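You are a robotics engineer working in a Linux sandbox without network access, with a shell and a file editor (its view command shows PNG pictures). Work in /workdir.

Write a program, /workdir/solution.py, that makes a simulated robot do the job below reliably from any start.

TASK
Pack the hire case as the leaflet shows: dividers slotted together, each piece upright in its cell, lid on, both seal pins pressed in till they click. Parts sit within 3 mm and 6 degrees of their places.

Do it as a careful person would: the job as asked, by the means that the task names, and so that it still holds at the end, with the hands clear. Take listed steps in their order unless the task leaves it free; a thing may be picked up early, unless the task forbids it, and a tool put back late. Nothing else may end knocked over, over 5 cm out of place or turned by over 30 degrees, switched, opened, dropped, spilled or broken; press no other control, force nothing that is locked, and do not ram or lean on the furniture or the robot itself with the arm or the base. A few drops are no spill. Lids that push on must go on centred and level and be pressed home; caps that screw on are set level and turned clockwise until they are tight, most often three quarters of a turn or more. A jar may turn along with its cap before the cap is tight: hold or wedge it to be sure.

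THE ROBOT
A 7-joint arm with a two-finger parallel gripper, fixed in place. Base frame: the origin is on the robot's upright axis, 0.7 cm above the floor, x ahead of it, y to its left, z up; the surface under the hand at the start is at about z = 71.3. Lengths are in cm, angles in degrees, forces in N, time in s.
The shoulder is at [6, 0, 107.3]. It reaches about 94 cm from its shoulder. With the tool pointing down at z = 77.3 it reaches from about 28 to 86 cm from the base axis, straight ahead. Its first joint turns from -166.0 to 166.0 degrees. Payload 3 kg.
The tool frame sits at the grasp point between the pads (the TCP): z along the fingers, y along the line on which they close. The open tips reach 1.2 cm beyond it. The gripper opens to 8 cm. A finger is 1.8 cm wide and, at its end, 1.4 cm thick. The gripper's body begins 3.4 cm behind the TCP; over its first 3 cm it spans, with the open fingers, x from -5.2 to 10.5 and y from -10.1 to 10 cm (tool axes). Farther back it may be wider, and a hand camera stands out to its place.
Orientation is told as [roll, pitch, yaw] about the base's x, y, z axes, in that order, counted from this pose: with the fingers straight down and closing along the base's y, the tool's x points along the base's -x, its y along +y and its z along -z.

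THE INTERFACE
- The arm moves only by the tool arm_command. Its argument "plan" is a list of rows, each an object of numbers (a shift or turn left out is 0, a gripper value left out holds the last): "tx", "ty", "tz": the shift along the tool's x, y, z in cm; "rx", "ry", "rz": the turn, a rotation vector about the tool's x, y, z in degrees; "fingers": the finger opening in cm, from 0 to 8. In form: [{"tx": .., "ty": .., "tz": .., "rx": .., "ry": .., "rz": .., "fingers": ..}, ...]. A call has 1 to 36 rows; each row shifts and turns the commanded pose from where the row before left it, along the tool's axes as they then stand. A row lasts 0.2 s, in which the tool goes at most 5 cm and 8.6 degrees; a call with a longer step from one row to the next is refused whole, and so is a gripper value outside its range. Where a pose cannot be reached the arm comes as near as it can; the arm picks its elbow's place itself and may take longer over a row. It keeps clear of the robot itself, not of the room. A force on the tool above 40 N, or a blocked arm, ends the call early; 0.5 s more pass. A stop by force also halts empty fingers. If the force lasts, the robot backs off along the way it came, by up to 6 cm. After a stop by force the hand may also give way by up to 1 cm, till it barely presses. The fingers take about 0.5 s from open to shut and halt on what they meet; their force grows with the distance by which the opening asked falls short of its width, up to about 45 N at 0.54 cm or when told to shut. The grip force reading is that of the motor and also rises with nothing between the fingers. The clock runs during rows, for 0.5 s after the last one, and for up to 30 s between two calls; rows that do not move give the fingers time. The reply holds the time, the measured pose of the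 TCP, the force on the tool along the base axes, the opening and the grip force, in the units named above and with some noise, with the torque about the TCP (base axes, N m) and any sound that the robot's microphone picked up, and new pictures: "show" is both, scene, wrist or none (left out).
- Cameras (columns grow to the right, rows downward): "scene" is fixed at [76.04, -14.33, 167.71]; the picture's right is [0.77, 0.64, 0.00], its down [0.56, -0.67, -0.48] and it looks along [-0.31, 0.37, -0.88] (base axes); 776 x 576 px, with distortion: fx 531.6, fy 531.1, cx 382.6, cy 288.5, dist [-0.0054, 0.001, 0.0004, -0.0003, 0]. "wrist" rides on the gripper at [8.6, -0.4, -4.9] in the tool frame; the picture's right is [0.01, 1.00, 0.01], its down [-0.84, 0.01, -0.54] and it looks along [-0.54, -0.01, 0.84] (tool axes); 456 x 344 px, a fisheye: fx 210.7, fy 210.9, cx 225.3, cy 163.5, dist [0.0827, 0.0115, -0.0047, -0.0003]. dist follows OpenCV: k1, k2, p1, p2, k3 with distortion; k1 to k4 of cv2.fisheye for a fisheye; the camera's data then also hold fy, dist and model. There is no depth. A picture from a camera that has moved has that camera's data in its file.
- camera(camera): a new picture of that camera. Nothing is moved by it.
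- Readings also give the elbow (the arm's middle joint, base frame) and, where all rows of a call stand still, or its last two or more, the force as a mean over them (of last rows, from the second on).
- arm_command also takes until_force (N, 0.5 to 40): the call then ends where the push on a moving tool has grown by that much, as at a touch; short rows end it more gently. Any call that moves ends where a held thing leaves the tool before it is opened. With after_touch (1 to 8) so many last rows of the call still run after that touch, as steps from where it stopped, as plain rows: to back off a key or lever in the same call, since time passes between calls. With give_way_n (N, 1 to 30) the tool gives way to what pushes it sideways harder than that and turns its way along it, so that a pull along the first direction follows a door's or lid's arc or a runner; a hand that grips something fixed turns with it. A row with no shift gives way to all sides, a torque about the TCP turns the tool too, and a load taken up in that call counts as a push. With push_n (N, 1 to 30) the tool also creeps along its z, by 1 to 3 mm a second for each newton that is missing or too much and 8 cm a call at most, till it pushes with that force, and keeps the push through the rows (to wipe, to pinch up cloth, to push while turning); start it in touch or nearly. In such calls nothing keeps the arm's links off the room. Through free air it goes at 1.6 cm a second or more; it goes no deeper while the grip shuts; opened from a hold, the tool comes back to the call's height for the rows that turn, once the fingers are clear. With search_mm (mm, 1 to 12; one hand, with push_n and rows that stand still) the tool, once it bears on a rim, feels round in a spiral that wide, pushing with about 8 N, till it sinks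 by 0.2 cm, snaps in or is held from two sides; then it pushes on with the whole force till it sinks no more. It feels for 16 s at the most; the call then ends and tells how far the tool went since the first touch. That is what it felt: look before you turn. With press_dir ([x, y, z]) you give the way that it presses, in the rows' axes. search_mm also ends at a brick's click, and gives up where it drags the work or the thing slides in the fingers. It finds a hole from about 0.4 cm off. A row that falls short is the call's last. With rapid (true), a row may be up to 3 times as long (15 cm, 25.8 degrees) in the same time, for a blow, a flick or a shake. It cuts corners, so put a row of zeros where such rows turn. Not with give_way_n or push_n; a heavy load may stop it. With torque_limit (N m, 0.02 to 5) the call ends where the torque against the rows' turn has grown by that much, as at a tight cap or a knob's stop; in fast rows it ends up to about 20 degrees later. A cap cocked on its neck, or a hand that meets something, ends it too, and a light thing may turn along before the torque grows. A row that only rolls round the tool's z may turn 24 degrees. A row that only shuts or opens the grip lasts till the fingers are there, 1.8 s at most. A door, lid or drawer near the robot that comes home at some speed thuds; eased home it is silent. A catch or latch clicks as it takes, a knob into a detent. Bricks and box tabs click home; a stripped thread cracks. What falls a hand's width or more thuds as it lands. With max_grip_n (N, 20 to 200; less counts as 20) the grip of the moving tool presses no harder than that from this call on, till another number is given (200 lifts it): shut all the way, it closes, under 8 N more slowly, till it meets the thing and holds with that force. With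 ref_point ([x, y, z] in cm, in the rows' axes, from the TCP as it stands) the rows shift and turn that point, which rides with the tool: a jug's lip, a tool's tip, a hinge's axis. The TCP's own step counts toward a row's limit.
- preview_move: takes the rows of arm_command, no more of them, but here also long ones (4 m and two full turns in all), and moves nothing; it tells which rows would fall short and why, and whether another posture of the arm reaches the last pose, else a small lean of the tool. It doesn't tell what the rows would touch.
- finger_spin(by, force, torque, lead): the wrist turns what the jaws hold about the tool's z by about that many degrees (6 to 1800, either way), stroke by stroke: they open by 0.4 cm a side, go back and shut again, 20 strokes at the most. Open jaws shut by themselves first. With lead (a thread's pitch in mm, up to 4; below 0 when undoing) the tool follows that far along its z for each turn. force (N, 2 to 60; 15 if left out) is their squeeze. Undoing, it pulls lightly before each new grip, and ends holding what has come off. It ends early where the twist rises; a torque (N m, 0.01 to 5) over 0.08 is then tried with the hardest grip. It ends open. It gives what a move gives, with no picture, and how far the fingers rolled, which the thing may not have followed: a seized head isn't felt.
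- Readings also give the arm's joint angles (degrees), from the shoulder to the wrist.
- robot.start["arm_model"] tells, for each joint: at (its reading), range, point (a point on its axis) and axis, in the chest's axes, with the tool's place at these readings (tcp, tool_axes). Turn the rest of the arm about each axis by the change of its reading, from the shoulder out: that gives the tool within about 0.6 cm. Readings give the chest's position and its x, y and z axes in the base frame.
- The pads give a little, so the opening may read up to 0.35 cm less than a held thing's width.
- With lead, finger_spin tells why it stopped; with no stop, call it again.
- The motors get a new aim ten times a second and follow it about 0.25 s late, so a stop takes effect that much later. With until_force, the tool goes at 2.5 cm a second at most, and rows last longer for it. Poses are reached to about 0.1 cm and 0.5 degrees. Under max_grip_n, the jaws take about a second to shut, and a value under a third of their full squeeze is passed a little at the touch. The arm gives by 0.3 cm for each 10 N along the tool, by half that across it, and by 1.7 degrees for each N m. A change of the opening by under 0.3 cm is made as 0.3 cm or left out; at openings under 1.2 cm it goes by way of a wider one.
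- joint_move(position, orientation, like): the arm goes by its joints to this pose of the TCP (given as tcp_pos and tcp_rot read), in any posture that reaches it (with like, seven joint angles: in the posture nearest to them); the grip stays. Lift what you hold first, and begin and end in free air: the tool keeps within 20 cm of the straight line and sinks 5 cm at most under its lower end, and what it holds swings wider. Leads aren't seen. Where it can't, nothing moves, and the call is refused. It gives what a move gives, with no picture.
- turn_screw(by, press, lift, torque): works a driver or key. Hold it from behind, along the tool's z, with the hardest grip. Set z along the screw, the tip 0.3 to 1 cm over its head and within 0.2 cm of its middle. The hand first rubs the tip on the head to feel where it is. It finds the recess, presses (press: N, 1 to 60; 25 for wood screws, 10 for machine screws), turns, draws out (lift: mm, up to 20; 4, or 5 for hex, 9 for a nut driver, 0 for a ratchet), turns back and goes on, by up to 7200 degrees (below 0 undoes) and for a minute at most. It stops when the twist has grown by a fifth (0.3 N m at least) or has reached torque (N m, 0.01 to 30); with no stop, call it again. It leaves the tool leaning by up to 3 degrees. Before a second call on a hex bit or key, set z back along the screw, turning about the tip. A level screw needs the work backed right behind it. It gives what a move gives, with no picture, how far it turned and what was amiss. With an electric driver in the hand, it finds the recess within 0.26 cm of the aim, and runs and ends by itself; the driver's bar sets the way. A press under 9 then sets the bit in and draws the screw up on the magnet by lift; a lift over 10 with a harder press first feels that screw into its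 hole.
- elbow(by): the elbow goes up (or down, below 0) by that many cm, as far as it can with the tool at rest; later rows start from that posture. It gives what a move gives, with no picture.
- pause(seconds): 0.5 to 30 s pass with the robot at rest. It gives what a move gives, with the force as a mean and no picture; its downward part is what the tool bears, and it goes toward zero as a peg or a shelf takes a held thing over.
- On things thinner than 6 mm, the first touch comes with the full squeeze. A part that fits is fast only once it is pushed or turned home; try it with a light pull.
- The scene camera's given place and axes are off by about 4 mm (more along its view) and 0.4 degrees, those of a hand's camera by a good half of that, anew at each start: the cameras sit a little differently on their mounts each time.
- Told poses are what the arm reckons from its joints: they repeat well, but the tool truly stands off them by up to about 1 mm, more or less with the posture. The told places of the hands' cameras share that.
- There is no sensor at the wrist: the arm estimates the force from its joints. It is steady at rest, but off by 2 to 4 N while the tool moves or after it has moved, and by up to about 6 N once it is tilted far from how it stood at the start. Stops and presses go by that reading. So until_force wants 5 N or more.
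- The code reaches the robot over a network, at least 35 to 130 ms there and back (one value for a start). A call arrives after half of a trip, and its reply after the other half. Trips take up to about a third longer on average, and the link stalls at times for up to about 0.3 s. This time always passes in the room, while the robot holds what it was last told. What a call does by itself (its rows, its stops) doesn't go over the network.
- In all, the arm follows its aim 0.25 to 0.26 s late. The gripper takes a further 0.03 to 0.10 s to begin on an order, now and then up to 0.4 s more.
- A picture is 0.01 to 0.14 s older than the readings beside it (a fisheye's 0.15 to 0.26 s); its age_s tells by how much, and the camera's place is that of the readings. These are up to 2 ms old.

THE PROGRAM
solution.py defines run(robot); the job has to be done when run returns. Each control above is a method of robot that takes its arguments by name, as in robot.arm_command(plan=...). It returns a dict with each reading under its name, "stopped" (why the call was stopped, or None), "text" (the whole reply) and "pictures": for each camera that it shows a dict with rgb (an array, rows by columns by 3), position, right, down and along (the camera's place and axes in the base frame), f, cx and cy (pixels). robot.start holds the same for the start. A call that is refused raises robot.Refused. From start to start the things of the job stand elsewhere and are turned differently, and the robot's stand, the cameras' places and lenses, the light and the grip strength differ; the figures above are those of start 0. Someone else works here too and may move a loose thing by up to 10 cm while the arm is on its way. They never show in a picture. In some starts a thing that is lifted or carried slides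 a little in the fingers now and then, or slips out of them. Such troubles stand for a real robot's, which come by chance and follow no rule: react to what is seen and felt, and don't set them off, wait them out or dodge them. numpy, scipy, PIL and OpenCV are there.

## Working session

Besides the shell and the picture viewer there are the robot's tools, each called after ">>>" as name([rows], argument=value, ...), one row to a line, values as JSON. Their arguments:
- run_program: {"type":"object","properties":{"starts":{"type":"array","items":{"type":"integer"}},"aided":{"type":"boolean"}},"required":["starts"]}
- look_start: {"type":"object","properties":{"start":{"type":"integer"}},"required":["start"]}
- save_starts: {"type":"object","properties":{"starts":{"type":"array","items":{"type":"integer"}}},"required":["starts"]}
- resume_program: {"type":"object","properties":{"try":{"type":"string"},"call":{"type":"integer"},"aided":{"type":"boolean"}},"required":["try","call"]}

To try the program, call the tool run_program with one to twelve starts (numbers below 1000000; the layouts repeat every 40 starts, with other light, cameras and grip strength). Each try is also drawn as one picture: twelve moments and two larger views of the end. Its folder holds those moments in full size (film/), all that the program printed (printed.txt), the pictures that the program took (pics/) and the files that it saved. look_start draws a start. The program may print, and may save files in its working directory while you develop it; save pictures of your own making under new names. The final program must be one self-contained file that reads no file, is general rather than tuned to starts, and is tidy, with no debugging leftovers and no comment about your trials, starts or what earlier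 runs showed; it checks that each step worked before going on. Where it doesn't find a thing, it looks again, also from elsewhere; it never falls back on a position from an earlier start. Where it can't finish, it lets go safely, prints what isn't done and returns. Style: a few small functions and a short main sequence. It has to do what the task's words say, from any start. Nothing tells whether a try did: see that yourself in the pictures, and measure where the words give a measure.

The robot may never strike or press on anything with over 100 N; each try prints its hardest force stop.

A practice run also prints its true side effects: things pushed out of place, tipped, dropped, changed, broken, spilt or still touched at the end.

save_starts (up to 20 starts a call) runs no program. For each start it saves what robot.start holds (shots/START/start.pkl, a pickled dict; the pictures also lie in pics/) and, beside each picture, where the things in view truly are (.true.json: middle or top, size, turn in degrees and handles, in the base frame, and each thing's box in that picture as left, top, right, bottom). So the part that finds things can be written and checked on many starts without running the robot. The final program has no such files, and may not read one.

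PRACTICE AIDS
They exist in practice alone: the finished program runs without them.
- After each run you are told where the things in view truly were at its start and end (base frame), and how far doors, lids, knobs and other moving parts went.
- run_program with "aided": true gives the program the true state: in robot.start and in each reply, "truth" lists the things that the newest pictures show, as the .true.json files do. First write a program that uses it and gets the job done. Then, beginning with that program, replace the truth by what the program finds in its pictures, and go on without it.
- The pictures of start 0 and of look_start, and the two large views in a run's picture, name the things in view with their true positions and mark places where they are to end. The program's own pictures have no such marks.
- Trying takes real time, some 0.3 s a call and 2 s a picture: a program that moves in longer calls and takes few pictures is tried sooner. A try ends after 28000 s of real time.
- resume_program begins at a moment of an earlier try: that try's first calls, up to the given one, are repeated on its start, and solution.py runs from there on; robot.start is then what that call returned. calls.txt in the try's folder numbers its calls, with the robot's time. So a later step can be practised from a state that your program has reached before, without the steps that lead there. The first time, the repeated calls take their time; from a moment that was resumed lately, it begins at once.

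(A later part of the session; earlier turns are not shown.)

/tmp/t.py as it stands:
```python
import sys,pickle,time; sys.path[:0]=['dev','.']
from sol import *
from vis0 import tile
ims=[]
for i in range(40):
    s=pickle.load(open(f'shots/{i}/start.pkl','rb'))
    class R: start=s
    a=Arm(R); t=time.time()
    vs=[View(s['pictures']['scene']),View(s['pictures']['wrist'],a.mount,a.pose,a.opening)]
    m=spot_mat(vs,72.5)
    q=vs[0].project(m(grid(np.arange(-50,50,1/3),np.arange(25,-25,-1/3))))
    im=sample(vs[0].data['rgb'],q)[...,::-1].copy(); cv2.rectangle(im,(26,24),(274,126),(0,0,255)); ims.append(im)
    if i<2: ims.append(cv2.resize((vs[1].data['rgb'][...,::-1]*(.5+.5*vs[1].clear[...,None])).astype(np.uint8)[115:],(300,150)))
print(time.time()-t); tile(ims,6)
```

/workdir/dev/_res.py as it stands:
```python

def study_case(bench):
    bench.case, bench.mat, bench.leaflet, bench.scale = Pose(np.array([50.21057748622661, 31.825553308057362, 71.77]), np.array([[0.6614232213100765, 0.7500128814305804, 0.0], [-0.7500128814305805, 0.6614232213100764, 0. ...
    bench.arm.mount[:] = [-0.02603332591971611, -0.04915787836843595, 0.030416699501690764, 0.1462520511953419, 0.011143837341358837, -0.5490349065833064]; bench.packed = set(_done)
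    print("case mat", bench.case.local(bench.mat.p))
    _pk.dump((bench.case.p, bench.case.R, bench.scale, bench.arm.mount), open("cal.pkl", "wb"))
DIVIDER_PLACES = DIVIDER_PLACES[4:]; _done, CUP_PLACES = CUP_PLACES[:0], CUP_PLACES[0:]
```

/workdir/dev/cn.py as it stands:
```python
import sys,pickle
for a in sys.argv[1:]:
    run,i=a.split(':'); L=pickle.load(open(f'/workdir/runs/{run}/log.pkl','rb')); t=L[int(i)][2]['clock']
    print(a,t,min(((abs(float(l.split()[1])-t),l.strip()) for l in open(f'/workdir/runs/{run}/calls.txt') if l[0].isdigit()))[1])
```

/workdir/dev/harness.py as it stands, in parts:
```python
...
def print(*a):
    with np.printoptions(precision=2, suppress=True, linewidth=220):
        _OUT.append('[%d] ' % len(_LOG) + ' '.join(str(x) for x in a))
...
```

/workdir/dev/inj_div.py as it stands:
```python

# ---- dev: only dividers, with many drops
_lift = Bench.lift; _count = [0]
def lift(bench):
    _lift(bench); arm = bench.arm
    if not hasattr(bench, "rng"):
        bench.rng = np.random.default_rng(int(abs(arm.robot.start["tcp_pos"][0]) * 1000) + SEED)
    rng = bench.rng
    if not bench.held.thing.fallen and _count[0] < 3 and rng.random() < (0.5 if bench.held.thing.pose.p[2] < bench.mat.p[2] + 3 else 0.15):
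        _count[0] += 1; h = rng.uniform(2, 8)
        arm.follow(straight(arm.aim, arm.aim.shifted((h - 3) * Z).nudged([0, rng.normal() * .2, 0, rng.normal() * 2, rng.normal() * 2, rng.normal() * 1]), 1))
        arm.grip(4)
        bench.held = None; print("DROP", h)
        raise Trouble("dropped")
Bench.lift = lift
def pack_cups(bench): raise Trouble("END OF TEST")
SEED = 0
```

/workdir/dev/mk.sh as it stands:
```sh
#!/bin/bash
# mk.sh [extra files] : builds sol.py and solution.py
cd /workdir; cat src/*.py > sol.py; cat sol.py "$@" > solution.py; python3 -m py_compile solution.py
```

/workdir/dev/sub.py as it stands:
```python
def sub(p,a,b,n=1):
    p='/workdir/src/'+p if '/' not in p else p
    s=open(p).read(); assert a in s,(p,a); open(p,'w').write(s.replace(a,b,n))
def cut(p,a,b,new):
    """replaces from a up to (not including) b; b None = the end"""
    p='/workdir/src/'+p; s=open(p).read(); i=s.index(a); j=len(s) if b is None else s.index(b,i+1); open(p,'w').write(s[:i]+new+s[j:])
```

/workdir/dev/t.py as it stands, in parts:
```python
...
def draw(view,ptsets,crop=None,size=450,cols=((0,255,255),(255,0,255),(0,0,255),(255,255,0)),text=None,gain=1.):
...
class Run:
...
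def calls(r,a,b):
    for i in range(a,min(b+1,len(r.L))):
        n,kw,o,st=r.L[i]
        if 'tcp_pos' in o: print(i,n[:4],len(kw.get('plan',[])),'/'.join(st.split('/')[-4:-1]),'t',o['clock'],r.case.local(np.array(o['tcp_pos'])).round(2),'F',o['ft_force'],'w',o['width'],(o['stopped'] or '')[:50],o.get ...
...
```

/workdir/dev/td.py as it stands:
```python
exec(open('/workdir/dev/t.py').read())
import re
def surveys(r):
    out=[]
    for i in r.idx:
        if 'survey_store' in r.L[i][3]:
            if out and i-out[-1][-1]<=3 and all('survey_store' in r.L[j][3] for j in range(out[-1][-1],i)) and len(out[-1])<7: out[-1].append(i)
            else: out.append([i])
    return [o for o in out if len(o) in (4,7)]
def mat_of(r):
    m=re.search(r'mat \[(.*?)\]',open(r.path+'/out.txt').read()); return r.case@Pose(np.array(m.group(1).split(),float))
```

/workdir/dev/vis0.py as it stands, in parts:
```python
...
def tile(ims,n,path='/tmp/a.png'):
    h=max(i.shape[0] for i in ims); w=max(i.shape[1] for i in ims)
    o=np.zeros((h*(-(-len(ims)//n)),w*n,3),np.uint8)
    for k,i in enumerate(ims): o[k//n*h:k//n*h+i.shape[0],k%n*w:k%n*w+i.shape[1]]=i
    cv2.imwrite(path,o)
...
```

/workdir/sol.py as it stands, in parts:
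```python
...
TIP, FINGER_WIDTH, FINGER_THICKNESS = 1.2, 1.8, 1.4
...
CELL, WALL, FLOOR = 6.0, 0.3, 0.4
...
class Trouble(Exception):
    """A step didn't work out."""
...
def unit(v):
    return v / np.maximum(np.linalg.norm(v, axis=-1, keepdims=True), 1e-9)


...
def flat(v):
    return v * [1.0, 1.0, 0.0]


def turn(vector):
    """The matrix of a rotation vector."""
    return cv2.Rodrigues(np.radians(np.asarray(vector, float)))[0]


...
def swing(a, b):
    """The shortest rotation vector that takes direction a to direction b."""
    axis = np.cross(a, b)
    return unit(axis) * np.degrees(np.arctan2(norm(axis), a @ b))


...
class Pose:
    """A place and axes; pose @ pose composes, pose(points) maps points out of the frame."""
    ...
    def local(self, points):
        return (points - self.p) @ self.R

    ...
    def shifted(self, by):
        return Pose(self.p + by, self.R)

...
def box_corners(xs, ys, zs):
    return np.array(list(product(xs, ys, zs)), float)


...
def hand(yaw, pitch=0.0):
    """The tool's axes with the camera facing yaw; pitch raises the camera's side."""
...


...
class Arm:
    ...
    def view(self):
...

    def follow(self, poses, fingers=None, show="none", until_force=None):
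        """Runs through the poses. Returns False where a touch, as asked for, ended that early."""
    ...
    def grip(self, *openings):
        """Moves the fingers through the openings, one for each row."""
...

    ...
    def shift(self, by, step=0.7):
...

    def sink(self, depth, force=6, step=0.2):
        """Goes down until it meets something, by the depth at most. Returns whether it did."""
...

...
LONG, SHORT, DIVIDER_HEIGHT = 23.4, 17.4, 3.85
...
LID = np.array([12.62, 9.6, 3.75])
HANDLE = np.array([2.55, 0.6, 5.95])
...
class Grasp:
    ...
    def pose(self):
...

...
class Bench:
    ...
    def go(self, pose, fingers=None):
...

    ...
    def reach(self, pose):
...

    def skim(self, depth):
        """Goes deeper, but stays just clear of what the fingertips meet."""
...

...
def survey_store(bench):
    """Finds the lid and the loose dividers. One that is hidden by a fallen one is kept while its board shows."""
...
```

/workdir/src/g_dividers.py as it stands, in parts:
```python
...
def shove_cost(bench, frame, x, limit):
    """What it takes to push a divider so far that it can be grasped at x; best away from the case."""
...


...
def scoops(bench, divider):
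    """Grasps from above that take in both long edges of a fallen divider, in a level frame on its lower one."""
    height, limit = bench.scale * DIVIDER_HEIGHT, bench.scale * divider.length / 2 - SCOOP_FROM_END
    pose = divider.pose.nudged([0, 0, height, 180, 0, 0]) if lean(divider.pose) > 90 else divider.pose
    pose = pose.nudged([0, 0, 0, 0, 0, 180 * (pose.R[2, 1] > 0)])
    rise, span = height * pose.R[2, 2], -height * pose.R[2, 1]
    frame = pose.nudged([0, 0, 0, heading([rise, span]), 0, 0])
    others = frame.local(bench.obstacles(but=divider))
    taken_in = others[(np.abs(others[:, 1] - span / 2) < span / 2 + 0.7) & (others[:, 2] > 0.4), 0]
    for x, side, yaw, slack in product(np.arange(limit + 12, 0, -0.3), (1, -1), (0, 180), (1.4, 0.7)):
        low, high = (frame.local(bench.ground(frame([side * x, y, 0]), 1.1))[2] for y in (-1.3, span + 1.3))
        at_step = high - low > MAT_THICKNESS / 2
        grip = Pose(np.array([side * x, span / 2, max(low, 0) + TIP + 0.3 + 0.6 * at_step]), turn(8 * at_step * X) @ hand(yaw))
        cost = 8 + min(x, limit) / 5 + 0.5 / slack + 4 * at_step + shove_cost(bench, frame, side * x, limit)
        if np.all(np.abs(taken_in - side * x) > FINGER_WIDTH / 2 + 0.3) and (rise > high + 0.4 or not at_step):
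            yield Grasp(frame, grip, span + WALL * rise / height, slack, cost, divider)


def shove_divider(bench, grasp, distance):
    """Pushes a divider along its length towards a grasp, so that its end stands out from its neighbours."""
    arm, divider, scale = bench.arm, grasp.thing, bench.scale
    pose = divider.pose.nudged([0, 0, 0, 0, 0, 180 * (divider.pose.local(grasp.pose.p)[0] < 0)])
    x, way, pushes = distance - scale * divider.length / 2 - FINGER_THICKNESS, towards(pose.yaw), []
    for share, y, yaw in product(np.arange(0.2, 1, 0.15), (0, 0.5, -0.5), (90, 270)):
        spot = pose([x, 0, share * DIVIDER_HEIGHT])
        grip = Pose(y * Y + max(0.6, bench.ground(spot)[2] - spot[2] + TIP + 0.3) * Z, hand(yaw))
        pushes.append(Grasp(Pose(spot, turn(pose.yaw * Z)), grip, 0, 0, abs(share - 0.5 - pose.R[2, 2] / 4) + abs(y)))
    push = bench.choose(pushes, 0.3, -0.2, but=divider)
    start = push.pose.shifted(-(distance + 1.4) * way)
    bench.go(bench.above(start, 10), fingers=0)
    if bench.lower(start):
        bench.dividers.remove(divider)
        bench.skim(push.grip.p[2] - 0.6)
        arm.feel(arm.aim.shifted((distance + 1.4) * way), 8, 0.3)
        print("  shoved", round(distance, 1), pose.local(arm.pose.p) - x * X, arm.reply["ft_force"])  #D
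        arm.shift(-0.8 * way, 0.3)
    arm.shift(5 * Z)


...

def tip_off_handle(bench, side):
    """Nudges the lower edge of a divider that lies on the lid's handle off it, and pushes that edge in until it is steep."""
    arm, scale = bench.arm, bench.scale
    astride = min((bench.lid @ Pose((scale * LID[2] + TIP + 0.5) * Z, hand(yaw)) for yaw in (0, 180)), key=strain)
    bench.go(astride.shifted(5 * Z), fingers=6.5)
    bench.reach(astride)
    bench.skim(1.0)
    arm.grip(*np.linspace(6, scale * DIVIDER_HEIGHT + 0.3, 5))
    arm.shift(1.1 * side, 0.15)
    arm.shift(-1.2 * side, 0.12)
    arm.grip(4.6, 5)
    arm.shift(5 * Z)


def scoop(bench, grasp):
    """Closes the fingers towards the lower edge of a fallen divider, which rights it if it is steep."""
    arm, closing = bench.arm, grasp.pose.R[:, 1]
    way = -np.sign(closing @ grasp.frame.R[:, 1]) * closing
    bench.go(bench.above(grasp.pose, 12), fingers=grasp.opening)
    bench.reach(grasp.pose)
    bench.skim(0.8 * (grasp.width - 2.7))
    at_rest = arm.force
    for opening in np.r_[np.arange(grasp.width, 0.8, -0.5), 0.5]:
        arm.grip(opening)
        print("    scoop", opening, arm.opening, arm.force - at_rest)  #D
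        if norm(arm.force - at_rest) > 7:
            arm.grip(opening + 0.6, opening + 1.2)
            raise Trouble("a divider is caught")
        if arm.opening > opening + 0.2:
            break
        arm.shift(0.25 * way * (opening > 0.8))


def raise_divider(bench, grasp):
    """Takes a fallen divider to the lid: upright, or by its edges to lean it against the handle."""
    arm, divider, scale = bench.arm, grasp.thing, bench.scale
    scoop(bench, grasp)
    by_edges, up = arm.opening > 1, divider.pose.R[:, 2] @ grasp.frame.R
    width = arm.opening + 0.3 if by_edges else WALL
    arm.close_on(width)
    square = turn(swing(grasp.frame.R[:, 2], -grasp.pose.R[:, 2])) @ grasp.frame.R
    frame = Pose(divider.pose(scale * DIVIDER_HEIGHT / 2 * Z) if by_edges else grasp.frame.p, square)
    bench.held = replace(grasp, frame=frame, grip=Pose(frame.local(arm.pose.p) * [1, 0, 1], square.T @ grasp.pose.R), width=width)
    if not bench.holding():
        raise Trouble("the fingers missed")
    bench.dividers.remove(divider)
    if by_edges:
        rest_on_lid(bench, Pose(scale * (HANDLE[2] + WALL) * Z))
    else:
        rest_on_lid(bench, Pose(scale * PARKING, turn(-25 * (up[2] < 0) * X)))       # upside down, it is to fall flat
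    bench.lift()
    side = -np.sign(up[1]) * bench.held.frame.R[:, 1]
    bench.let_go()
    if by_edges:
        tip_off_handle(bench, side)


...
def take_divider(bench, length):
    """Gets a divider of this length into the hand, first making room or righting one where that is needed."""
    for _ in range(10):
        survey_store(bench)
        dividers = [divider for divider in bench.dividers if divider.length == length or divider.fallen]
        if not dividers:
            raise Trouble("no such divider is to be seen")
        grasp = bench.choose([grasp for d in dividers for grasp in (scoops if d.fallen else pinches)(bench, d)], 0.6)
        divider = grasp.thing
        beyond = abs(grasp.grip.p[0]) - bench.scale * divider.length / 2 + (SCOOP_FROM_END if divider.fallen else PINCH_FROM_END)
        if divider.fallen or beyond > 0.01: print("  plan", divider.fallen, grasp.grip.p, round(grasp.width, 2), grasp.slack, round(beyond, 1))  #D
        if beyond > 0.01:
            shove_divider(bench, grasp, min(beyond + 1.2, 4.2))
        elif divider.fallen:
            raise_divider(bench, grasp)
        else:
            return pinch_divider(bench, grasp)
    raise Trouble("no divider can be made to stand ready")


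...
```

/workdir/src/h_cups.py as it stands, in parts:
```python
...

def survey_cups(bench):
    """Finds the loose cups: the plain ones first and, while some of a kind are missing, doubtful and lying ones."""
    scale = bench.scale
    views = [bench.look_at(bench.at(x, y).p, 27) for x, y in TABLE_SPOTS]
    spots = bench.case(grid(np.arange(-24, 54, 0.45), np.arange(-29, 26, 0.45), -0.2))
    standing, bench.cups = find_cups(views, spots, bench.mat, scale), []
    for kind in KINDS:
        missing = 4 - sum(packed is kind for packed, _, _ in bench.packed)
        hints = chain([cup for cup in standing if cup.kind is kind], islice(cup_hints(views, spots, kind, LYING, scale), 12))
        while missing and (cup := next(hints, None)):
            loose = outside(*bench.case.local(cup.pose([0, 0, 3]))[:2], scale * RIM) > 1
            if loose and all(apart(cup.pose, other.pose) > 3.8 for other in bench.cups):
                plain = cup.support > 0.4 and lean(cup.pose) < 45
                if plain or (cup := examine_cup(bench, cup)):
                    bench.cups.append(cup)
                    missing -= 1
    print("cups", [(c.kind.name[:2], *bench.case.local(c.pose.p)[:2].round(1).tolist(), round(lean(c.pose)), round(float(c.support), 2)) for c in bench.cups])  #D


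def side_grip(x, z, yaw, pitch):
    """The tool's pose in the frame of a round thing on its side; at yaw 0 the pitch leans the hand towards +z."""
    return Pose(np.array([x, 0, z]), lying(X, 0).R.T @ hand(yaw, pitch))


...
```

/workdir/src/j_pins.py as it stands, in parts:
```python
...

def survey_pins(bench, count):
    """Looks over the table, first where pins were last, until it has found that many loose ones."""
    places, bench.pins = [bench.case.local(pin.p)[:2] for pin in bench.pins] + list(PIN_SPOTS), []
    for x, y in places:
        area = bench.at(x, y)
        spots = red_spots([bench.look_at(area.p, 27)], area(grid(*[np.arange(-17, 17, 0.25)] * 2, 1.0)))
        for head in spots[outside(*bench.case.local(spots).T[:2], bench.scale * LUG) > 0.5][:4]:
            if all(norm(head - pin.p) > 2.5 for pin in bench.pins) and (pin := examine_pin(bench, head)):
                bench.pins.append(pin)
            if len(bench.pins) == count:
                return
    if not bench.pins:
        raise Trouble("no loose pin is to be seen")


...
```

View /tmp/a.png

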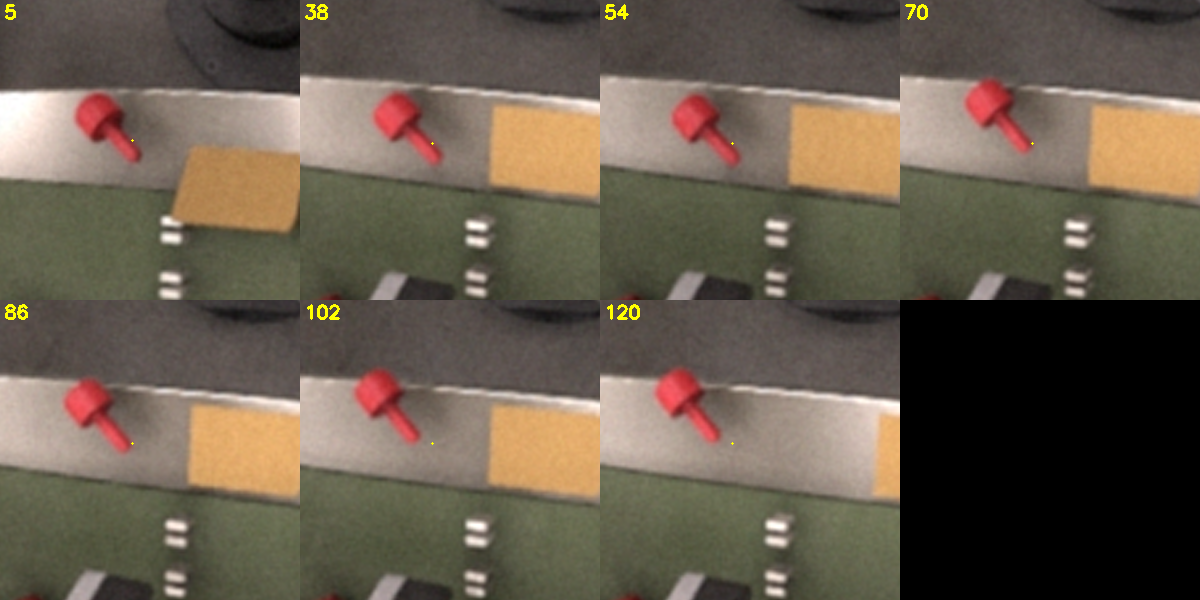

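```bash
cd /workdir && cat dev/harness.py
cat > dev/x4.py <<'E'

def pack_dividers(bench):
    arm, scale = bench.arm, bench.scale
    survey_store(bench)
    d = bench.dividers[0]; side = -unit(flat(d.pose.R[:, 2])); side = np.sign(side @ bench.lid.R[:, 1]) * bench.lid.R[:, 1]
    def pic(): arm.follow([arm.aim] * 2, show="wrist"); print("pic")
    astride = min((bench.lid @ Pose((scale * LID[2] + TIP + 0.5) * Z, hand(yaw)) for yaw in (0, 180)), key=strain)
    bench.go(astride.shifted(5 * Z), fingers=6.5)
    bench.reach(astride); bench.skim(1.0)
    arm.grip(*np.linspace(6, scale * DIVIDER_HEIGHT + 0.5, 5)); pic()
    arm.shift(1.3 * side, 0.15); pic()
    arm.grip(4.8); pic()
    arm.shift(-0.9 * side, 0.12); pic()
    arm.shift(-0.9 * side, 0.12); pic()
    arm.grip(5.2, 5.6)
    arm.shift(5 * Z); pic()
    raise Trouble("END")
E
dev/mk.sh dev/_res.py dev/x4.py dev/harness.py; python3 dev/cn.py 024_start7:174
```

```text
# ---- dev harness
import pickle as _pk, traceback as _tb, sys as _sys, time as _time, builtins as _b
_LOG = []; _OUT = []
def print(*a):
    with np.printoptions(precision=2, suppress=True, linewidth=220):
        _OUT.append('[%d] ' % len(_LOG) + ' '.join(str(x) for x in a))
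def _slim(o):
    o = dict(o); o['pictures'] = {k: {a: b for a, b in p.items() if a != 'rgb'} for k, p in (o.get('pictures') or {}).items()}
    return o
class _Spy:
    def __init__(s, r):
        s._r = r; s.start = r.start; s.Refused = r.Refused; _LOG.append(('start', {}, _slim(r.start), ''))
    def __getattr__(s, name):
        def call(**kw):
            o = getattr(s._r, name)(**kw)
            st = [f.name for f in _tb.extract_stack()]; st = st[st.index('run') + 2:-1]
            _LOG.append((name, kw, _slim(o), '/'.join(st)))
            return o
        return call
_run = run
def run(robot):
    t0 = _time.process_time()
    try:
        _run(_Spy(robot))
    except Exception:
        _OUT.append(_tb.format_exc()); _b.print(_OUT[-1][-500:])
    finally:
        _OUT.append('cpu %.0f calls %d pics %d' % (_time.process_time() - t0, len(_LOG), sum(len(l[2]['pictures']) for l in _LOG)))
        _pk.dump(_LOG, open('log.pkl', 'wb')); open('out.txt', 'w').write('\n'.join(_OUT) + '\n'); _b.print(_OUT[-1])
024_start7:174 970.2 403 970.2 s arm_command
```

>>> resume_program(try="024_start7", call=403, aided=true)

```text
start 7: the program ran to its end; ended at 1026 s after 29 calls; force stops 1, the hardest at 84 N; side effects: none; picture: runs/025_start7/film.png
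truly, at the start (base frame, cm): long divider middle [21.1, 47.0, 73.7], turned 131.0 degrees; long divider middle [24.5, 47.5, 73.7], turned 138.0 degrees; short divider middle [14.5, 42.6, 73.7], turned 131.0 degrees; short divider middle [17.2, 43.6, 73.7], turned 131.0 degrees; short divider middle [17.8, 46.3, 73.7], turned 135.0 degrees; shot glass middle [58.9, -9.1, 74.8], turned 27.0 degrees; shot glass middle [39.0, 14.4, 74.8], turned -95.0 degrees; shot glass middle [63.7, 17.3, 74.8], turned -55.0 degrees; shot glass middle [73.6, 27.5, 74.5], turned -119.0 degrees; votive glass middle [69.5, 4.0, 74.7], turned -163.0 degrees; votive glass middle [82.8, 9.4, 74.7], turned -173.0 degrees; votive glass middle [50.1, 5.1, 74.7], turned -59.0 degrees; votive glass middle [76.9, 5.5, 74.7], turned -146.0 degrees; sauce pot middle [59.0, 6.7, 74.6], turned 38.0 degrees; sauce pot middle [71.3, -5.6, 74.3], turned 39.0 degrees; sauce pot middle [73.5, 16.2, 74.6], turned -69.0 degrees
truly, at the end (base frame, cm): long divider middle [52.4, 34.0, 74.1], turned 131.0 degrees; long divider middle [47.8, 30.1, 74.1], turned 131.0 degrees; short divider middle [32.8, 57.0, 77.9], turned 131.0 degrees; short divider middle [50.1, 32.1, 74.1], turned 41.0 degrees; short divider middle [46.2, 36.6, 74.1], turned 41.0 degrees; shot glass middle [58.9, -9.1, 74.8], turned 27.0 degrees; shot glass middle [39.0, 14.4, 74.8], turned -95.0 degrees; shot glass middle [63.7, 17.3, 74.8], turned -55.0 degrees; shot glass middle [73.6, 27.5, 74.5], turned -119.0 degrees; votive glass middle [69.5, 4.0, 74.7], turned -163.0 degrees; votive glass middle [82.8, 9.4, 74.7], turned -173.0 degrees; votive glass middle [50.1, 5.1, 74.7], turned -59.0 degrees; votive glass middle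 [76.9, 5.5, 74.7], turned -146.0 degrees; sauce pot middle [59.0, 6.7, 74.6], turned 38.0 degrees; sauce pot middle [71.3, -5.6, 74.3], turned 39.0 degrees; sauce pot middle [73.5, 16.2, 74.6], turned -69.0 degrees
cpu 2 calls 30 pics 15
```

```bash
cd /workdir && cat > /tmp/a.py <<'E'
exec(open('/workdir/dev/td.py').read())
r=Run(sys.argv[1])
ii=[i for i in r.idx if 'pic' in r.L[i][3]]
C=r.case(box_corners((-40,-22),(0,8),(4,7)))
tile([draw(r.view(i),[],crop=C,size=420,text=i,gain=1.) for i in ii],3)
for i in ii: calls(r,i,i)
E
python3 /tmp/a.py 025_start7
```

```text
14 arm_ 2 pack_dividers/pic/follow t 1002.7 [-30.82   3.33   5.25] F [0.2, -0.1, -1.2] w 4.37   P
16 arm_ 2 pack_dividers/pic/follow t 1006.0 [-30.78   4.5    5.29] F [0.2, -0.8, -2.3] w 4.37   P
18 arm_ 2 pack_dividers/pic/follow t 1008.1 [-30.83   4.57   5.3 ] F [1.1, -1.1, -2.1] w 4.77   P
20 arm_ 2 pack_dividers/pic/follow t 1011.3 [-30.81   3.78   5.26] F [2.1, 0.9, -0.5] w 4.77   P
22 arm_ 2 pack_dividers/pic/follow t 1014.4 [-30.82   2.86   5.26] F [1.6, 0.8, -1.7] w 4.77   P
25 arm_ 2 pack_dividers/pic/follow t 1019.1 [-30.82   2.84  10.23] F [0.4, -0.5, -3.2] w 5.59   P
```

View /tmp/a.png

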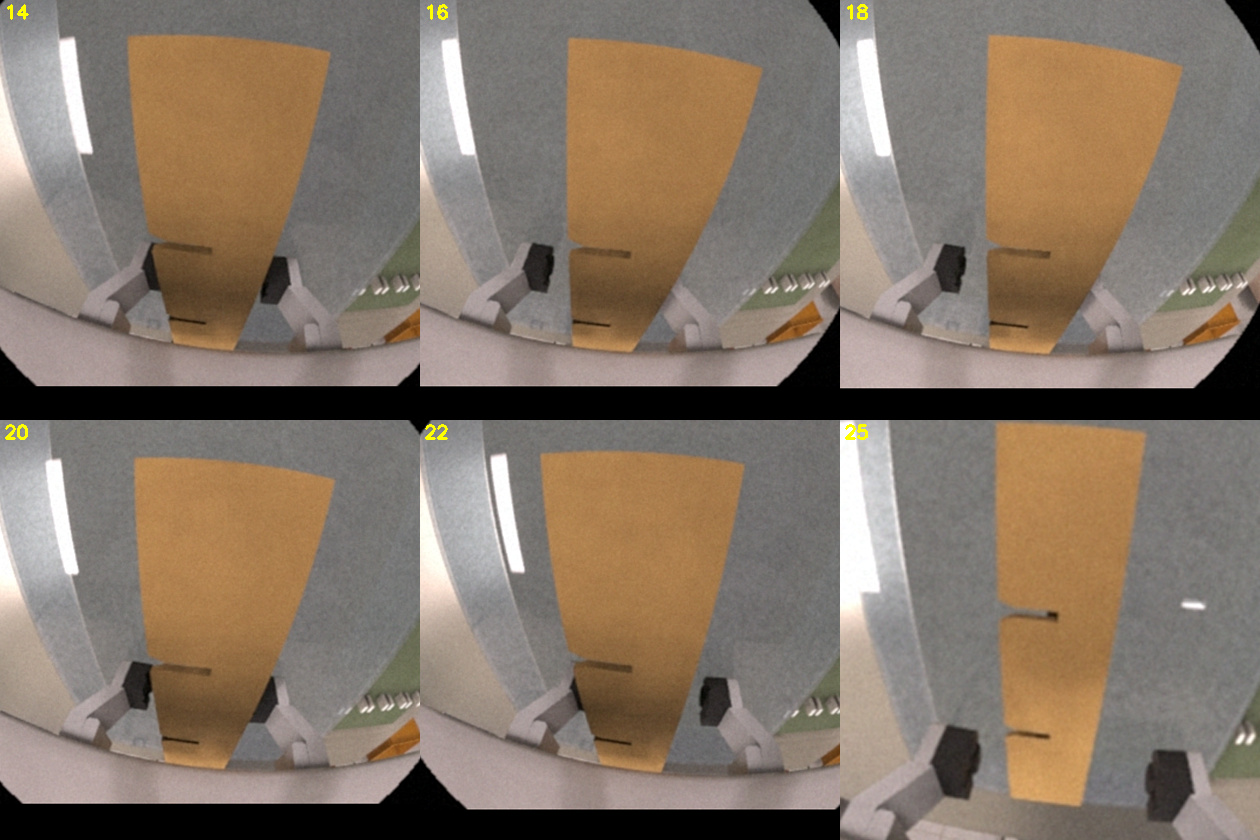

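```bash
cd /workdir; python3 - <<'E'
s=open('/workdir/dev/x4.py').read()
a=s.index('    arm.grip(*np.linspace(6'); b=s.index('    arm.shift(5 * Z)')
s=s[:a]+'''    arm.shift(0.6 * Z)
    arm.grip(*np.linspace(6, scale * DIVIDER_HEIGHT + 0.2, 5)); pic()
    arm.shift(1.15 * side, 0.15); pic()
    arm.shift(-0.5 * side, 0.12); pic()
    arm.shift(-0.5 * side, 0.12); pic()
    arm.shift(-0.4 * side, 0.12); pic()
    arm.grip(4.5, 5)
'''+s[b:]
open('/workdir/dev/x4.py','w').write(s)
E
dev/mk.sh dev/_res.py dev/x4.py dev/harness.py
```

```text
(no output)
```

>>> resume_program(try="024_start7", call=403, aided=true)

```text
start 7: the program ran to its end; ended at 1026 s after 30 calls; force stops 0; side effects: none; picture: runs/026_start7/film.png
truly, at the start (base frame, cm): long divider middle [21.1, 47.0, 73.7], turned 131.0 degrees; long divider middle [24.5, 47.5, 73.7], turned 138.0 degrees; short divider middle [14.5, 42.6, 73.7], turned 131.0 degrees; short divider middle [17.2, 43.6, 73.7], turned 131.0 degrees; short divider middle [17.8, 46.3, 73.7], turned 135.0 degrees; shot glass middle [58.9, -9.1, 74.8], turned 27.0 degrees; shot glass middle [39.0, 14.4, 74.8], turned -95.0 degrees; shot glass middle [63.7, 17.3, 74.8], turned -55.0 degrees; shot glass middle [73.6, 27.5, 74.5], turned -119.0 degrees; votive glass middle [69.5, 4.0, 74.7], turned -163.0 degrees; votive glass middle [82.8, 9.4, 74.7], turned -173.0 degrees; votive glass middle [50.1, 5.1, 74.7], turned -59.0 degrees; votive glass middle [76.9, 5.5, 74.7], turned -146.0 degrees; sauce pot middle [59.0, 6.7, 74.6], turned 38.0 degrees; sauce pot middle [71.3, -5.6, 74.3], turned 39.0 degrees; sauce pot middle [73.5, 16.2, 74.6], turned -69.0 degrees
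truly, at the end (base frame, cm): long divider middle [52.4, 34.0, 74.1], turned 131.0 degrees; long divider middle [47.8, 30.1, 74.1], turned 131.0 degrees; short divider middle [34.7, 58.7, 75.8], turned 131.0 degrees; short divider middle [50.1, 32.1, 74.1], turned 41.0 degrees; short divider middle [46.2, 36.6, 74.1], turned 41.0 degrees; shot glass middle [58.9, -9.1, 74.8], turned 27.0 degrees; shot glass middle [39.0, 14.4, 74.8], turned -95.0 degrees; shot glass middle [63.7, 17.3, 74.8], turned -55.0 degrees; shot glass middle [73.6, 27.5, 74.5], turned -119.0 degrees; votive glass middle [69.5, 4.0, 74.7], turned -163.0 degrees; votive glass middle [82.8, 9.4, 74.7], turned -173.0 degrees; votive glass middle [50.1, 5.1, 74.7], turned -59.0 degrees; votive glass middle [76.9, 5.5, 74.7], turned -146.0 degrees; sauce pot middle [59.0, 6.7, 74.6], turned 38.0 degrees; sauce pot middle [71.3, -5.6, 74.3], turned 39.0 degrees; sauce pot middle [73.5, 16.2, 74.6], turned -69.0 degrees
cpu 1 calls 31 pics 15
```

```bash
cd /workdir && python3 /tmp/a.py 026_start7
```

```text
15 arm_ 2 pack_dividers/pic/follow t 1003.1 [-30.78   3.33   5.85] F [0.0, -0.8, -1.8] w 4.07   P
17 arm_ 2 pack_dividers/pic/follow t 1006.3 [-30.79   4.38   5.86] F [-0.6, -2.0, -1.3] w 4.11   P
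19 arm_ 2 pack_dividers/pic/follow t 1008.8 [-30.8    3.98   5.93] F [2.3, 0.6, 0.2] w 4.11   P
21 arm_ 2 pack_dividers/pic/follow t 1011.4 [-30.77   3.46   5.98] F [3.2, 0.3, 1.0] w 4.11   P
23 arm_ 2 pack_dividers/pic/follow t 1013.7 [-30.8    3.09   5.97] F [3.7, 0.4, 2.0] w 4.11   P
26 arm_ 2 pack_dividers/pic/follow t 1018.2 [-30.76   3.01  10.82] F [-0.5, 0.8, -2.9] w 5.03   P
```

View /tmp/a.png

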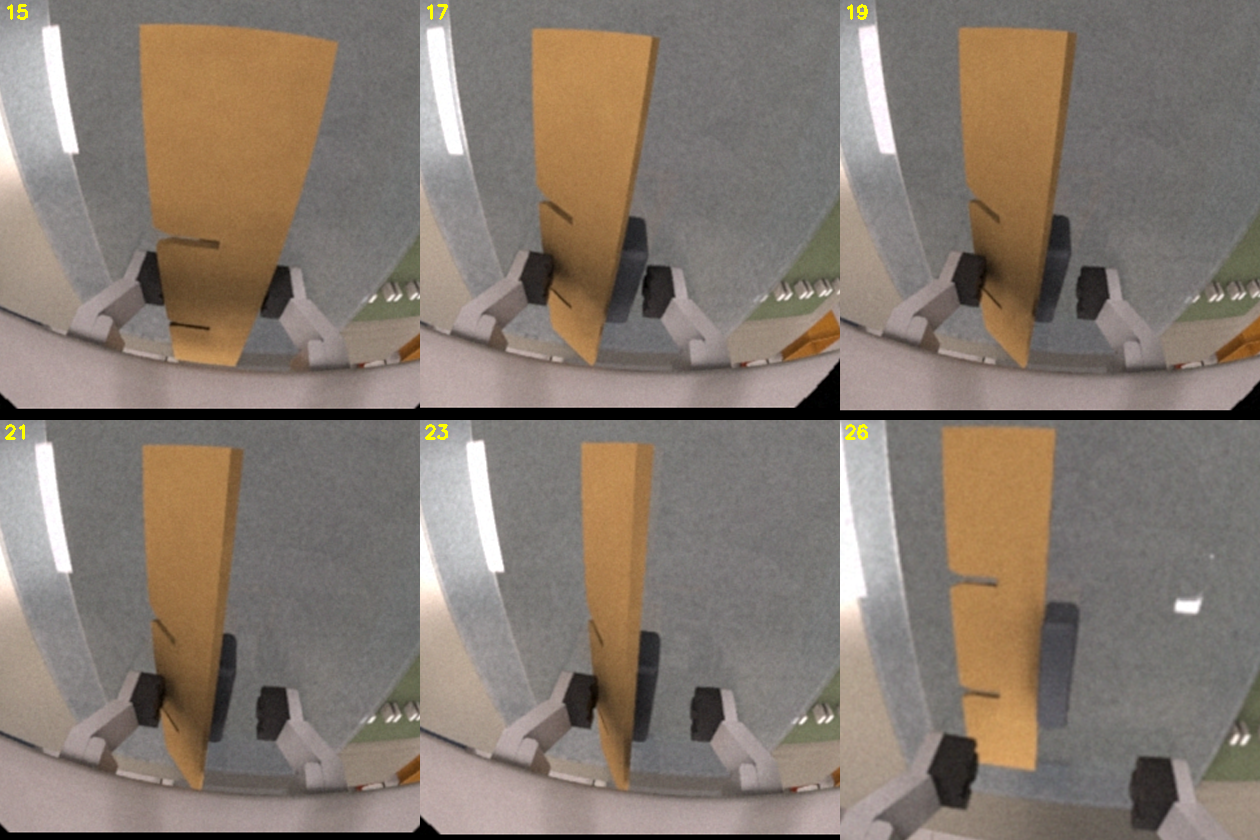

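```bash
cd /workdir && cat > /tmp/e.py <<'E'
exec(open('/workdir/dev/sub.py').read())
cut('g_dividers.py','        at_step = high - low','def shove_divider','''        grip = Pose(np.array([side * x, span / 2, max(low, 0) + TIP + 0.3]), hand(yaw))
        cost = 8 + min(x, limit) / 5 + 0.5 / slack + shove_cost(bench, frame, side * x, limit)
        if np.all(np.abs(taken_in - side * x) > FINGER_WIDTH / 2 + 0.3) and high - max(low, 0) < 0.2:
            yield Grasp(frame, grip, span + WALL * rise / height, slack, cost, divider)


''')
cut('g_dividers.py','def tip_off_handle','def scoop(','''def tip_off_handle(bench, side):
    """Nudges the lower edge of a divider that lies on the lid's handle off it, and pushes that edge in until it stands."""
    arm, scale = bench.arm, bench.scale
    astride = min((bench.lid @ Pose((scale * LID[2] + TIP + 0.5) * Z, hand(yaw)) for yaw in (0, 180)), key=strain)
    opening, nudge = scale * DIVIDER_HEIGHT + 0.2, 1.15
    bench.go(astride.shifted(5 * Z), fingers=6.5)
    bench.reach(astride)
    arm.sink(1.0)
    arm.shift(0.75 * Z)
    arm.grip(*np.linspace(6, opening, 5))
    arm.shift(nudge * side, 0.15)
    arm.shift((scale * HANDLE[1] + WALL + 0.1 - opening / 2 - nudge) * side, 0.1)
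    arm.shift(0.8 * side, 0.1)
    arm.shift(5 * Z)


''')
sub('g_dividers.py','''    arm, closing = bench.arm, grasp.pose.R[:, 1]
    way = -np.sign(closing @ grasp.frame.R[:, 1]) * closing
''','''    arm, way = bench.arm, -grasp.frame.R[:, 1]
''')
sub('g_dividers.py','''    square = turn(swing(grasp.frame.R[:, 2], -grasp.pose.R[:, 2])) @ grasp.frame.R
    frame = Pose(divider.pose(scale * DIVIDER_HEIGHT / 2 * Z) if by_edges else grasp.frame.p, square)
    bench.held = replace(grasp, frame=frame, grip=Pose(frame.local(arm.pose.p) * [1, 0, 1], square.T @ grasp.pose.R), width=width)
''','''    frame = Pose(divider.pose(scale * DIVIDER_HEIGHT / 2 * Z), grasp.frame.R) if by_edges else grasp.frame
    bench.held = replace(grasp, frame=frame, grip=Pose(frame.local(arm.pose.p) * [1, 0, 1], grasp.grip.R), width=width)
''')
sub('g_dividers.py','''    for _ in range(10):
        survey_store''','''    if not bench.cups:
        survey_table(bench)
    for _ in range(10):
        survey_store''')
sub('h_cups.py','''def side_grip(''','''def survey_table(bench):
    survey_cups(bench)
    survey_pins(bench, 2)


def side_grip(''')
sub('h_cups.py','''        survey_cups(bench)
    wanted''','''        survey_table(bench)
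    wanted''')
sub('h_cups.py','''def pack_cups(bench):
''','''def pack_cups(bench):
    survey_cups(bench)
''')
sub('j_pins.py','''    if not bench.pins:
        raise Trouble("no loose pin is to be seen")
''','')
sub('j_pins.py','''        survey_pins(bench, count)
''','''        survey_pins(bench, count)
        if not bench.pins:
            raise Trouble("no loose pin is to be seen")
''')
sub('/workdir/dev/harness.py','''            o = getattr(s._r, name)(**kw)
''','''            if len(_LOG) > LIMIT: raise RuntimeError("call limit")
            o = getattr(s._r, name)(**kw)
''')
sub('/workdir/dev/harness.py','_LOG = []; _OUT = []','_LOG = []; _OUT = []; LIMIT = globals().get("LIMIT", 1500)')
E
python3 /tmp/e.py; echo "LIMIT = 700" >> dev/inj_div.py; dev/mk.sh dev/inj_div.py dev/harness.py; python3 -c "import sol"
```

```text
(no output)
```

>>> run_program(starts=[7,17,2,1], aided=true)

```text
start 7: the program ran to its end; ended at 1326 s after 475 calls; force stops 0; side effects: none; picture: runs/027_start7/film.png
truly, at the start (base frame, cm): long divider middle [21.1, 47.0, 73.7], turned 131.0 degrees; long divider middle [24.5, 47.5, 73.7], turned 138.0 degrees; short divider middle [14.5, 42.6, 73.7], turned 131.0 degrees; short divider middle [17.2, 43.6, 73.7], turned 131.0 degrees; short divider middle [17.8, 46.3, 73.7], turned 135.0 degrees; shot glass middle [58.9, -9.1, 74.8], turned 27.0 degrees; shot glass middle [39.0, 14.4, 74.8], turned -95.0 degrees; shot glass middle [63.7, 17.3, 74.8], turned -55.0 degrees; shot glass middle [73.6, 27.5, 74.5], turned -119.0 degrees; votive glass middle [69.5, 4.0, 74.7], turned -163.0 degrees; votive glass middle [82.8, 9.4, 74.7], turned -173.0 degrees; votive glass middle [50.1, 5.1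, 74.7], turned -59.0 degrees; votive glass middle [76.9, 5.5, 74.7], turned -146.0 degrees; sauce pot middle [59.0, 6.7, 74.6], turned 38.0 degrees; sauce pot middle [71.3, -5.6, 74.3], turned 39.0 degrees; sauce pot middle [73.5, 16.2, 74.6], turned -69.0 degrees
truly, at the end (base frame, cm): long divider middle [52.3, 33.9, 74.1], turned 131.0 degrees; long divider middle [47.8, 30.0, 74.1], turned 131.0 degrees; short divider middle [33.0, 57.6, 77.6], turned 131.0 degrees; short divider middle [50.1, 32.0, 74.1], turned 41.0 degrees; short divider middle [46.1, 36.5, 74.1], turned 41.0 degrees; shot glass middle [58.9, -9.1, 74.8], turned 27.0 degrees; shot glass middle [39.0, 14.4, 74.8], turned -95.0 degrees; shot glass middle [63.7, 17.3, 74.8], turned -55.0 degrees; shot glass middle [73.6, 27.5, 74.5], turned -119.0 degrees; votive glass middle [69.5, 4.0, 74.7], turned -163.0 degrees; votive glass middle [82.8, 9.4, 74.7], turned -173.0 degrees; votive glass middle [50.1, 5.1, 74.7], turned -59.0 degrees; votive glass middle [76.9, 5.5, 74.7], turned -146.0 degrees; sauce pot middle [59.0, 6.7, 74.6], turned 38.0 degrees; sauce pot middle [71.3, -5.6, 74.3], turned 39.0 degrees; sauce pot middle [73.5, 16.2, 74.6], turned -69.0 degrees
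cpu 93 calls 476 pics 253

start 17: the program ran to its end; ended at 1542 s after 431 calls; force stops 0; side effects: none; picture: runs/027_start17/film.png
truly, at the start (base frame, cm): long divider middle [27.9, 56.6, 75.4], turned 132.0 degrees; long divider middle [29.9, 59.8, 75.4], turned -49.0 degrees; short divider middle [21.9, 52.8, 75.4], turned 131.0 degrees; short divider middle [23.9, 54.6, 75.4], turned 131.0 degrees; short divider middle [25.9, 56.3, 75.4], turned 131.0 degrees; shot glass middle [84.9, 21.3, 76.5], turned -55.0 degrees; shot glass middle [66.5, 11.5, 76.5], turned 28.0 degrees; shot glass middle [77.0, 41.3, 76.3], turned -70.0 degrees; shot glass middle [77.8, 34.7, 76.5], turned -56.0 degrees; votive glass middle [66.1, 21.9, 76.4], turned 31.0 degrees; votive glass middle [73.7, 19.3, 76.4], turned -27.0 degrees; votive glass middle [49.6, 20.8, 76.4], turned -30.0 degrees; votive glass middle [59.5, 17.9, 76.4], turned -145.0 degrees; sauce pot middle [68.1, -4.5, 76.0], turned -137.0 degrees; sauce pot middle [71.0, 2.8, 76.3], turned -58.0 degrees; sauce pot middle [76.7, 7.1, 76.3], turned 136.0 degrees
truly, at the end (base frame, cm): long divider middle [54.9, 40.2, 75.8], turned 131.0 degrees; long divider middle [59.5, 44.2, 75.8], turned -49.0 degrees; short divider middle [61.2, 37.6, 75.8], turned 41.0 degrees; short divider middle [53.2, 46.8, 75.8], turned 41.0 degrees; short divider middle [57.2, 42.2, 75.8], turned 41.0 degrees; shot glass middle [84.9, 21.3, 76.5], turned -55.0 degrees; shot glass middle [66.5, 11.5, 76.5], turned 28.0 degrees; shot glass middle [77.0, 41.4, 76.3], turned -70.0 degrees; shot glass middle [77.8, 34.7, 76.5], turned -56.0 degrees; votive glass middle [66.1, 21.9, 76.4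], turned 31.0 degrees; votive glass middle [73.7, 19.3, 76.4], turned -27.0 degrees; votive glass middle [49.6, 20.8, 76.4], turned -30.0 degrees; votive glass middle [59.5, 17.9, 76.4], turned -145.0 degrees; sauce pot middle [67.9, -4.6, 76.0], turned -137.0 degrees; sauce pot middle [71.0, 2.8, 76.3], turned -58.0 degrees; sauce pot middle [76.7, 7.1, 76.3], turned 136.0 degrees
cpu 66 calls 432 pics 302

start 2: the program ran to its end; ended at 1743 s after 657 calls; force stops 0; side effects: none; picture: runs/027_start2/film.png
truly, at the start (base frame, cm): long divider middle [17.8, 44.6, 74.3], turned 130.0 degrees; long divider middle [19.8, 46.3, 74.3], turned 130.0 degrees; short divider middle [13.6, 38.6, 74.3], turned 133.0 degrees; short divider middle [13.9, 41.3, 74.3], turned 130.0 degrees; short divider middle [15.8, 43.0, 74.3], turned 130.0 degrees; shot glass middle [44.8, 7.0, 75.3], turned -14.0 degrees; shot glass middle [59.5, 35.4, 75.0], turned -49.0 degrees; shot glass middle [67.1, 26.5, 75.0], turned -80.0 degrees; shot glass middle [69.3, 2.4, 75.3], turned 77.0 degrees; votive glass middle [45.6, -5.7, 75.0], turned -16.0 degrees; votive glass middle [61.6, 16.2, 75.2], turned -75.0 degrees; votive glass middle [37.6, 7.3, 75.2], turned -137.0 degrees; votive glass middle [76.3, -2.7, 74.7], turned 136.0 degrees; sauce pot middle [58.1, -16.2, 74.6], turned 156.0 degrees; sauce pot middle [61.0, 0.0, 75.1], turned 82.0 degrees; sauce pot middle [80.1, 10.8, 74.9], turned -31.0 degrees
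truly, at the end (base frame, cm): long divider middle [48.3, 30.9, 74.7], turned 130.0 degrees; long divider middle [43.8, 27.2, 74.7], turned 130.0 degrees; short divider middle [42.2, 33.6, 74.7], turned 40.0 degrees; short divider middle [46.0, 29.1, 74.7], turned 40.0 degrees; short divider middle [35.8, 60.3, 78.1], turned 119.0 degrees; shot glass middle [44.8, 7.0, 75.3], turned -14.0 degrees; shot glass middle [59.6, 35.5, 75.0], turned -49.0 degrees; shot glass middle [67.1, 26.6, 75.0], turned -80.0 degrees; shot glass middle [69.3, 2.4, 75.3], turned 77.0 degrees; votive glass middle [45.6, -5.7, 75.0], turned -17.0 degrees; votive glass middle [61.6, 16.2, 75.2], turned -75.0 degrees; votive glass middle [37.6, 7.3, 75.2], turned -137.0 degrees; votive glass middle [76.3, -2.7, 74.7], turned 136.0 degrees; sauce pot middle [58.1, -16.2, 74.6], turned 156.0 degrees; sauce pot middle [61.0, 0.0, 75.1], turned 82.0 degrees; sauce pot middle [80.2, 10.9, 74.9], turned -31.0 degrees
cpu 87 calls 658 pics 278

start 1: the program ran to its end; ended at 991 s after 302 calls; force stops 0; side effects: none; picture: runs/027_start1/film.png
truly, at the start (base frame, cm): long divider middle [16.4, 62.9, 75.3], turned 143.0 degrees; long divider middle [16.9, 66.2, 75.3], turned 139.0 degrees; short divider middle [11.0, 57.9, 75.3], turned 139.0 degrees; short divider middle [12.0, 60.5, 75.3], turned 139.0 degrees; short divider middle [13.6, 62.4, 75.3], turned 139.0 degrees; shot glass middle [63.7, 35.3, 76.3], turned -47.0 degrees; shot glass middle [65.4, 12.6, 75.8], turned -161.0 degrees; shot glass middle [76.7, 45.3, 75.8], turned 125.0 degrees; shot glass middle [57.8, 32.7, 76.3], turned 163.0 degrees; votive glass middle [52.4, 18.4, 76.0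], turned 61.0 degrees; votive glass middle [46.0, 23.1, 75.9], turned -38.0 degrees; votive glass middle [84.5, 35.8, 75.7], turned 131.0 degrees; votive glass middle [64.1, 51.6, 76.2], turned -140.0 degrees; sauce pot middle [37.2, 34.4, 76.1], turned 40.0 degrees; sauce pot middle [70.8, 18.5, 75.6], turned -76.0 degrees; sauce pot middle [79.3, 29.9, 75.6], turned 146.0 degrees
truly, at the end (base frame, cm): long divider middle [43.0, 51.8, 75.6], turned 140.0 degrees; long divider middle [46.8, 56.1, 75.6], turned 139.0 degrees; short divider middle [12.2, 59.1, 76.2], turned 139.0 degrees; short divider middle [12.0, 60.6, 75.3], turned 139.0 degrees; short divider middle [45.0, 54.0, 75.6], turned 50.0 degrees; shot glass middle [63.7, 35.3, 76.3], turned -47.0 degrees; shot glass middle [65.4, 12.6, 75.8], turned -161.0 degrees; shot glass middle [76.7, 45.3, 75.8], turned 125.0 degrees; shot glass middle [57.8, 32.7, 76.3], turned 163.0 degrees; votive glass middle [52.4, 18.4, 76.0], turned 61.0 degrees; votive glass middle [46.0, 23.1, 75.9], turned -38.0 degrees; votive glass middle [84.5, 35.8, 75.7], turned 131.0 degrees; votive glass middle [64.1, 51.6, 76.2], turned -140.0 degrees; sauce pot middle [37.2, 34.4, 76.1], turned 40.0 degrees; sauce pot middle [70.8, 18.5, 75.6], turned -76.0 degrees; sauce pot middle [79.3, 29.9, 75.6], turned 146.0 degrees
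cpu 65 calls 303 pics 225
```

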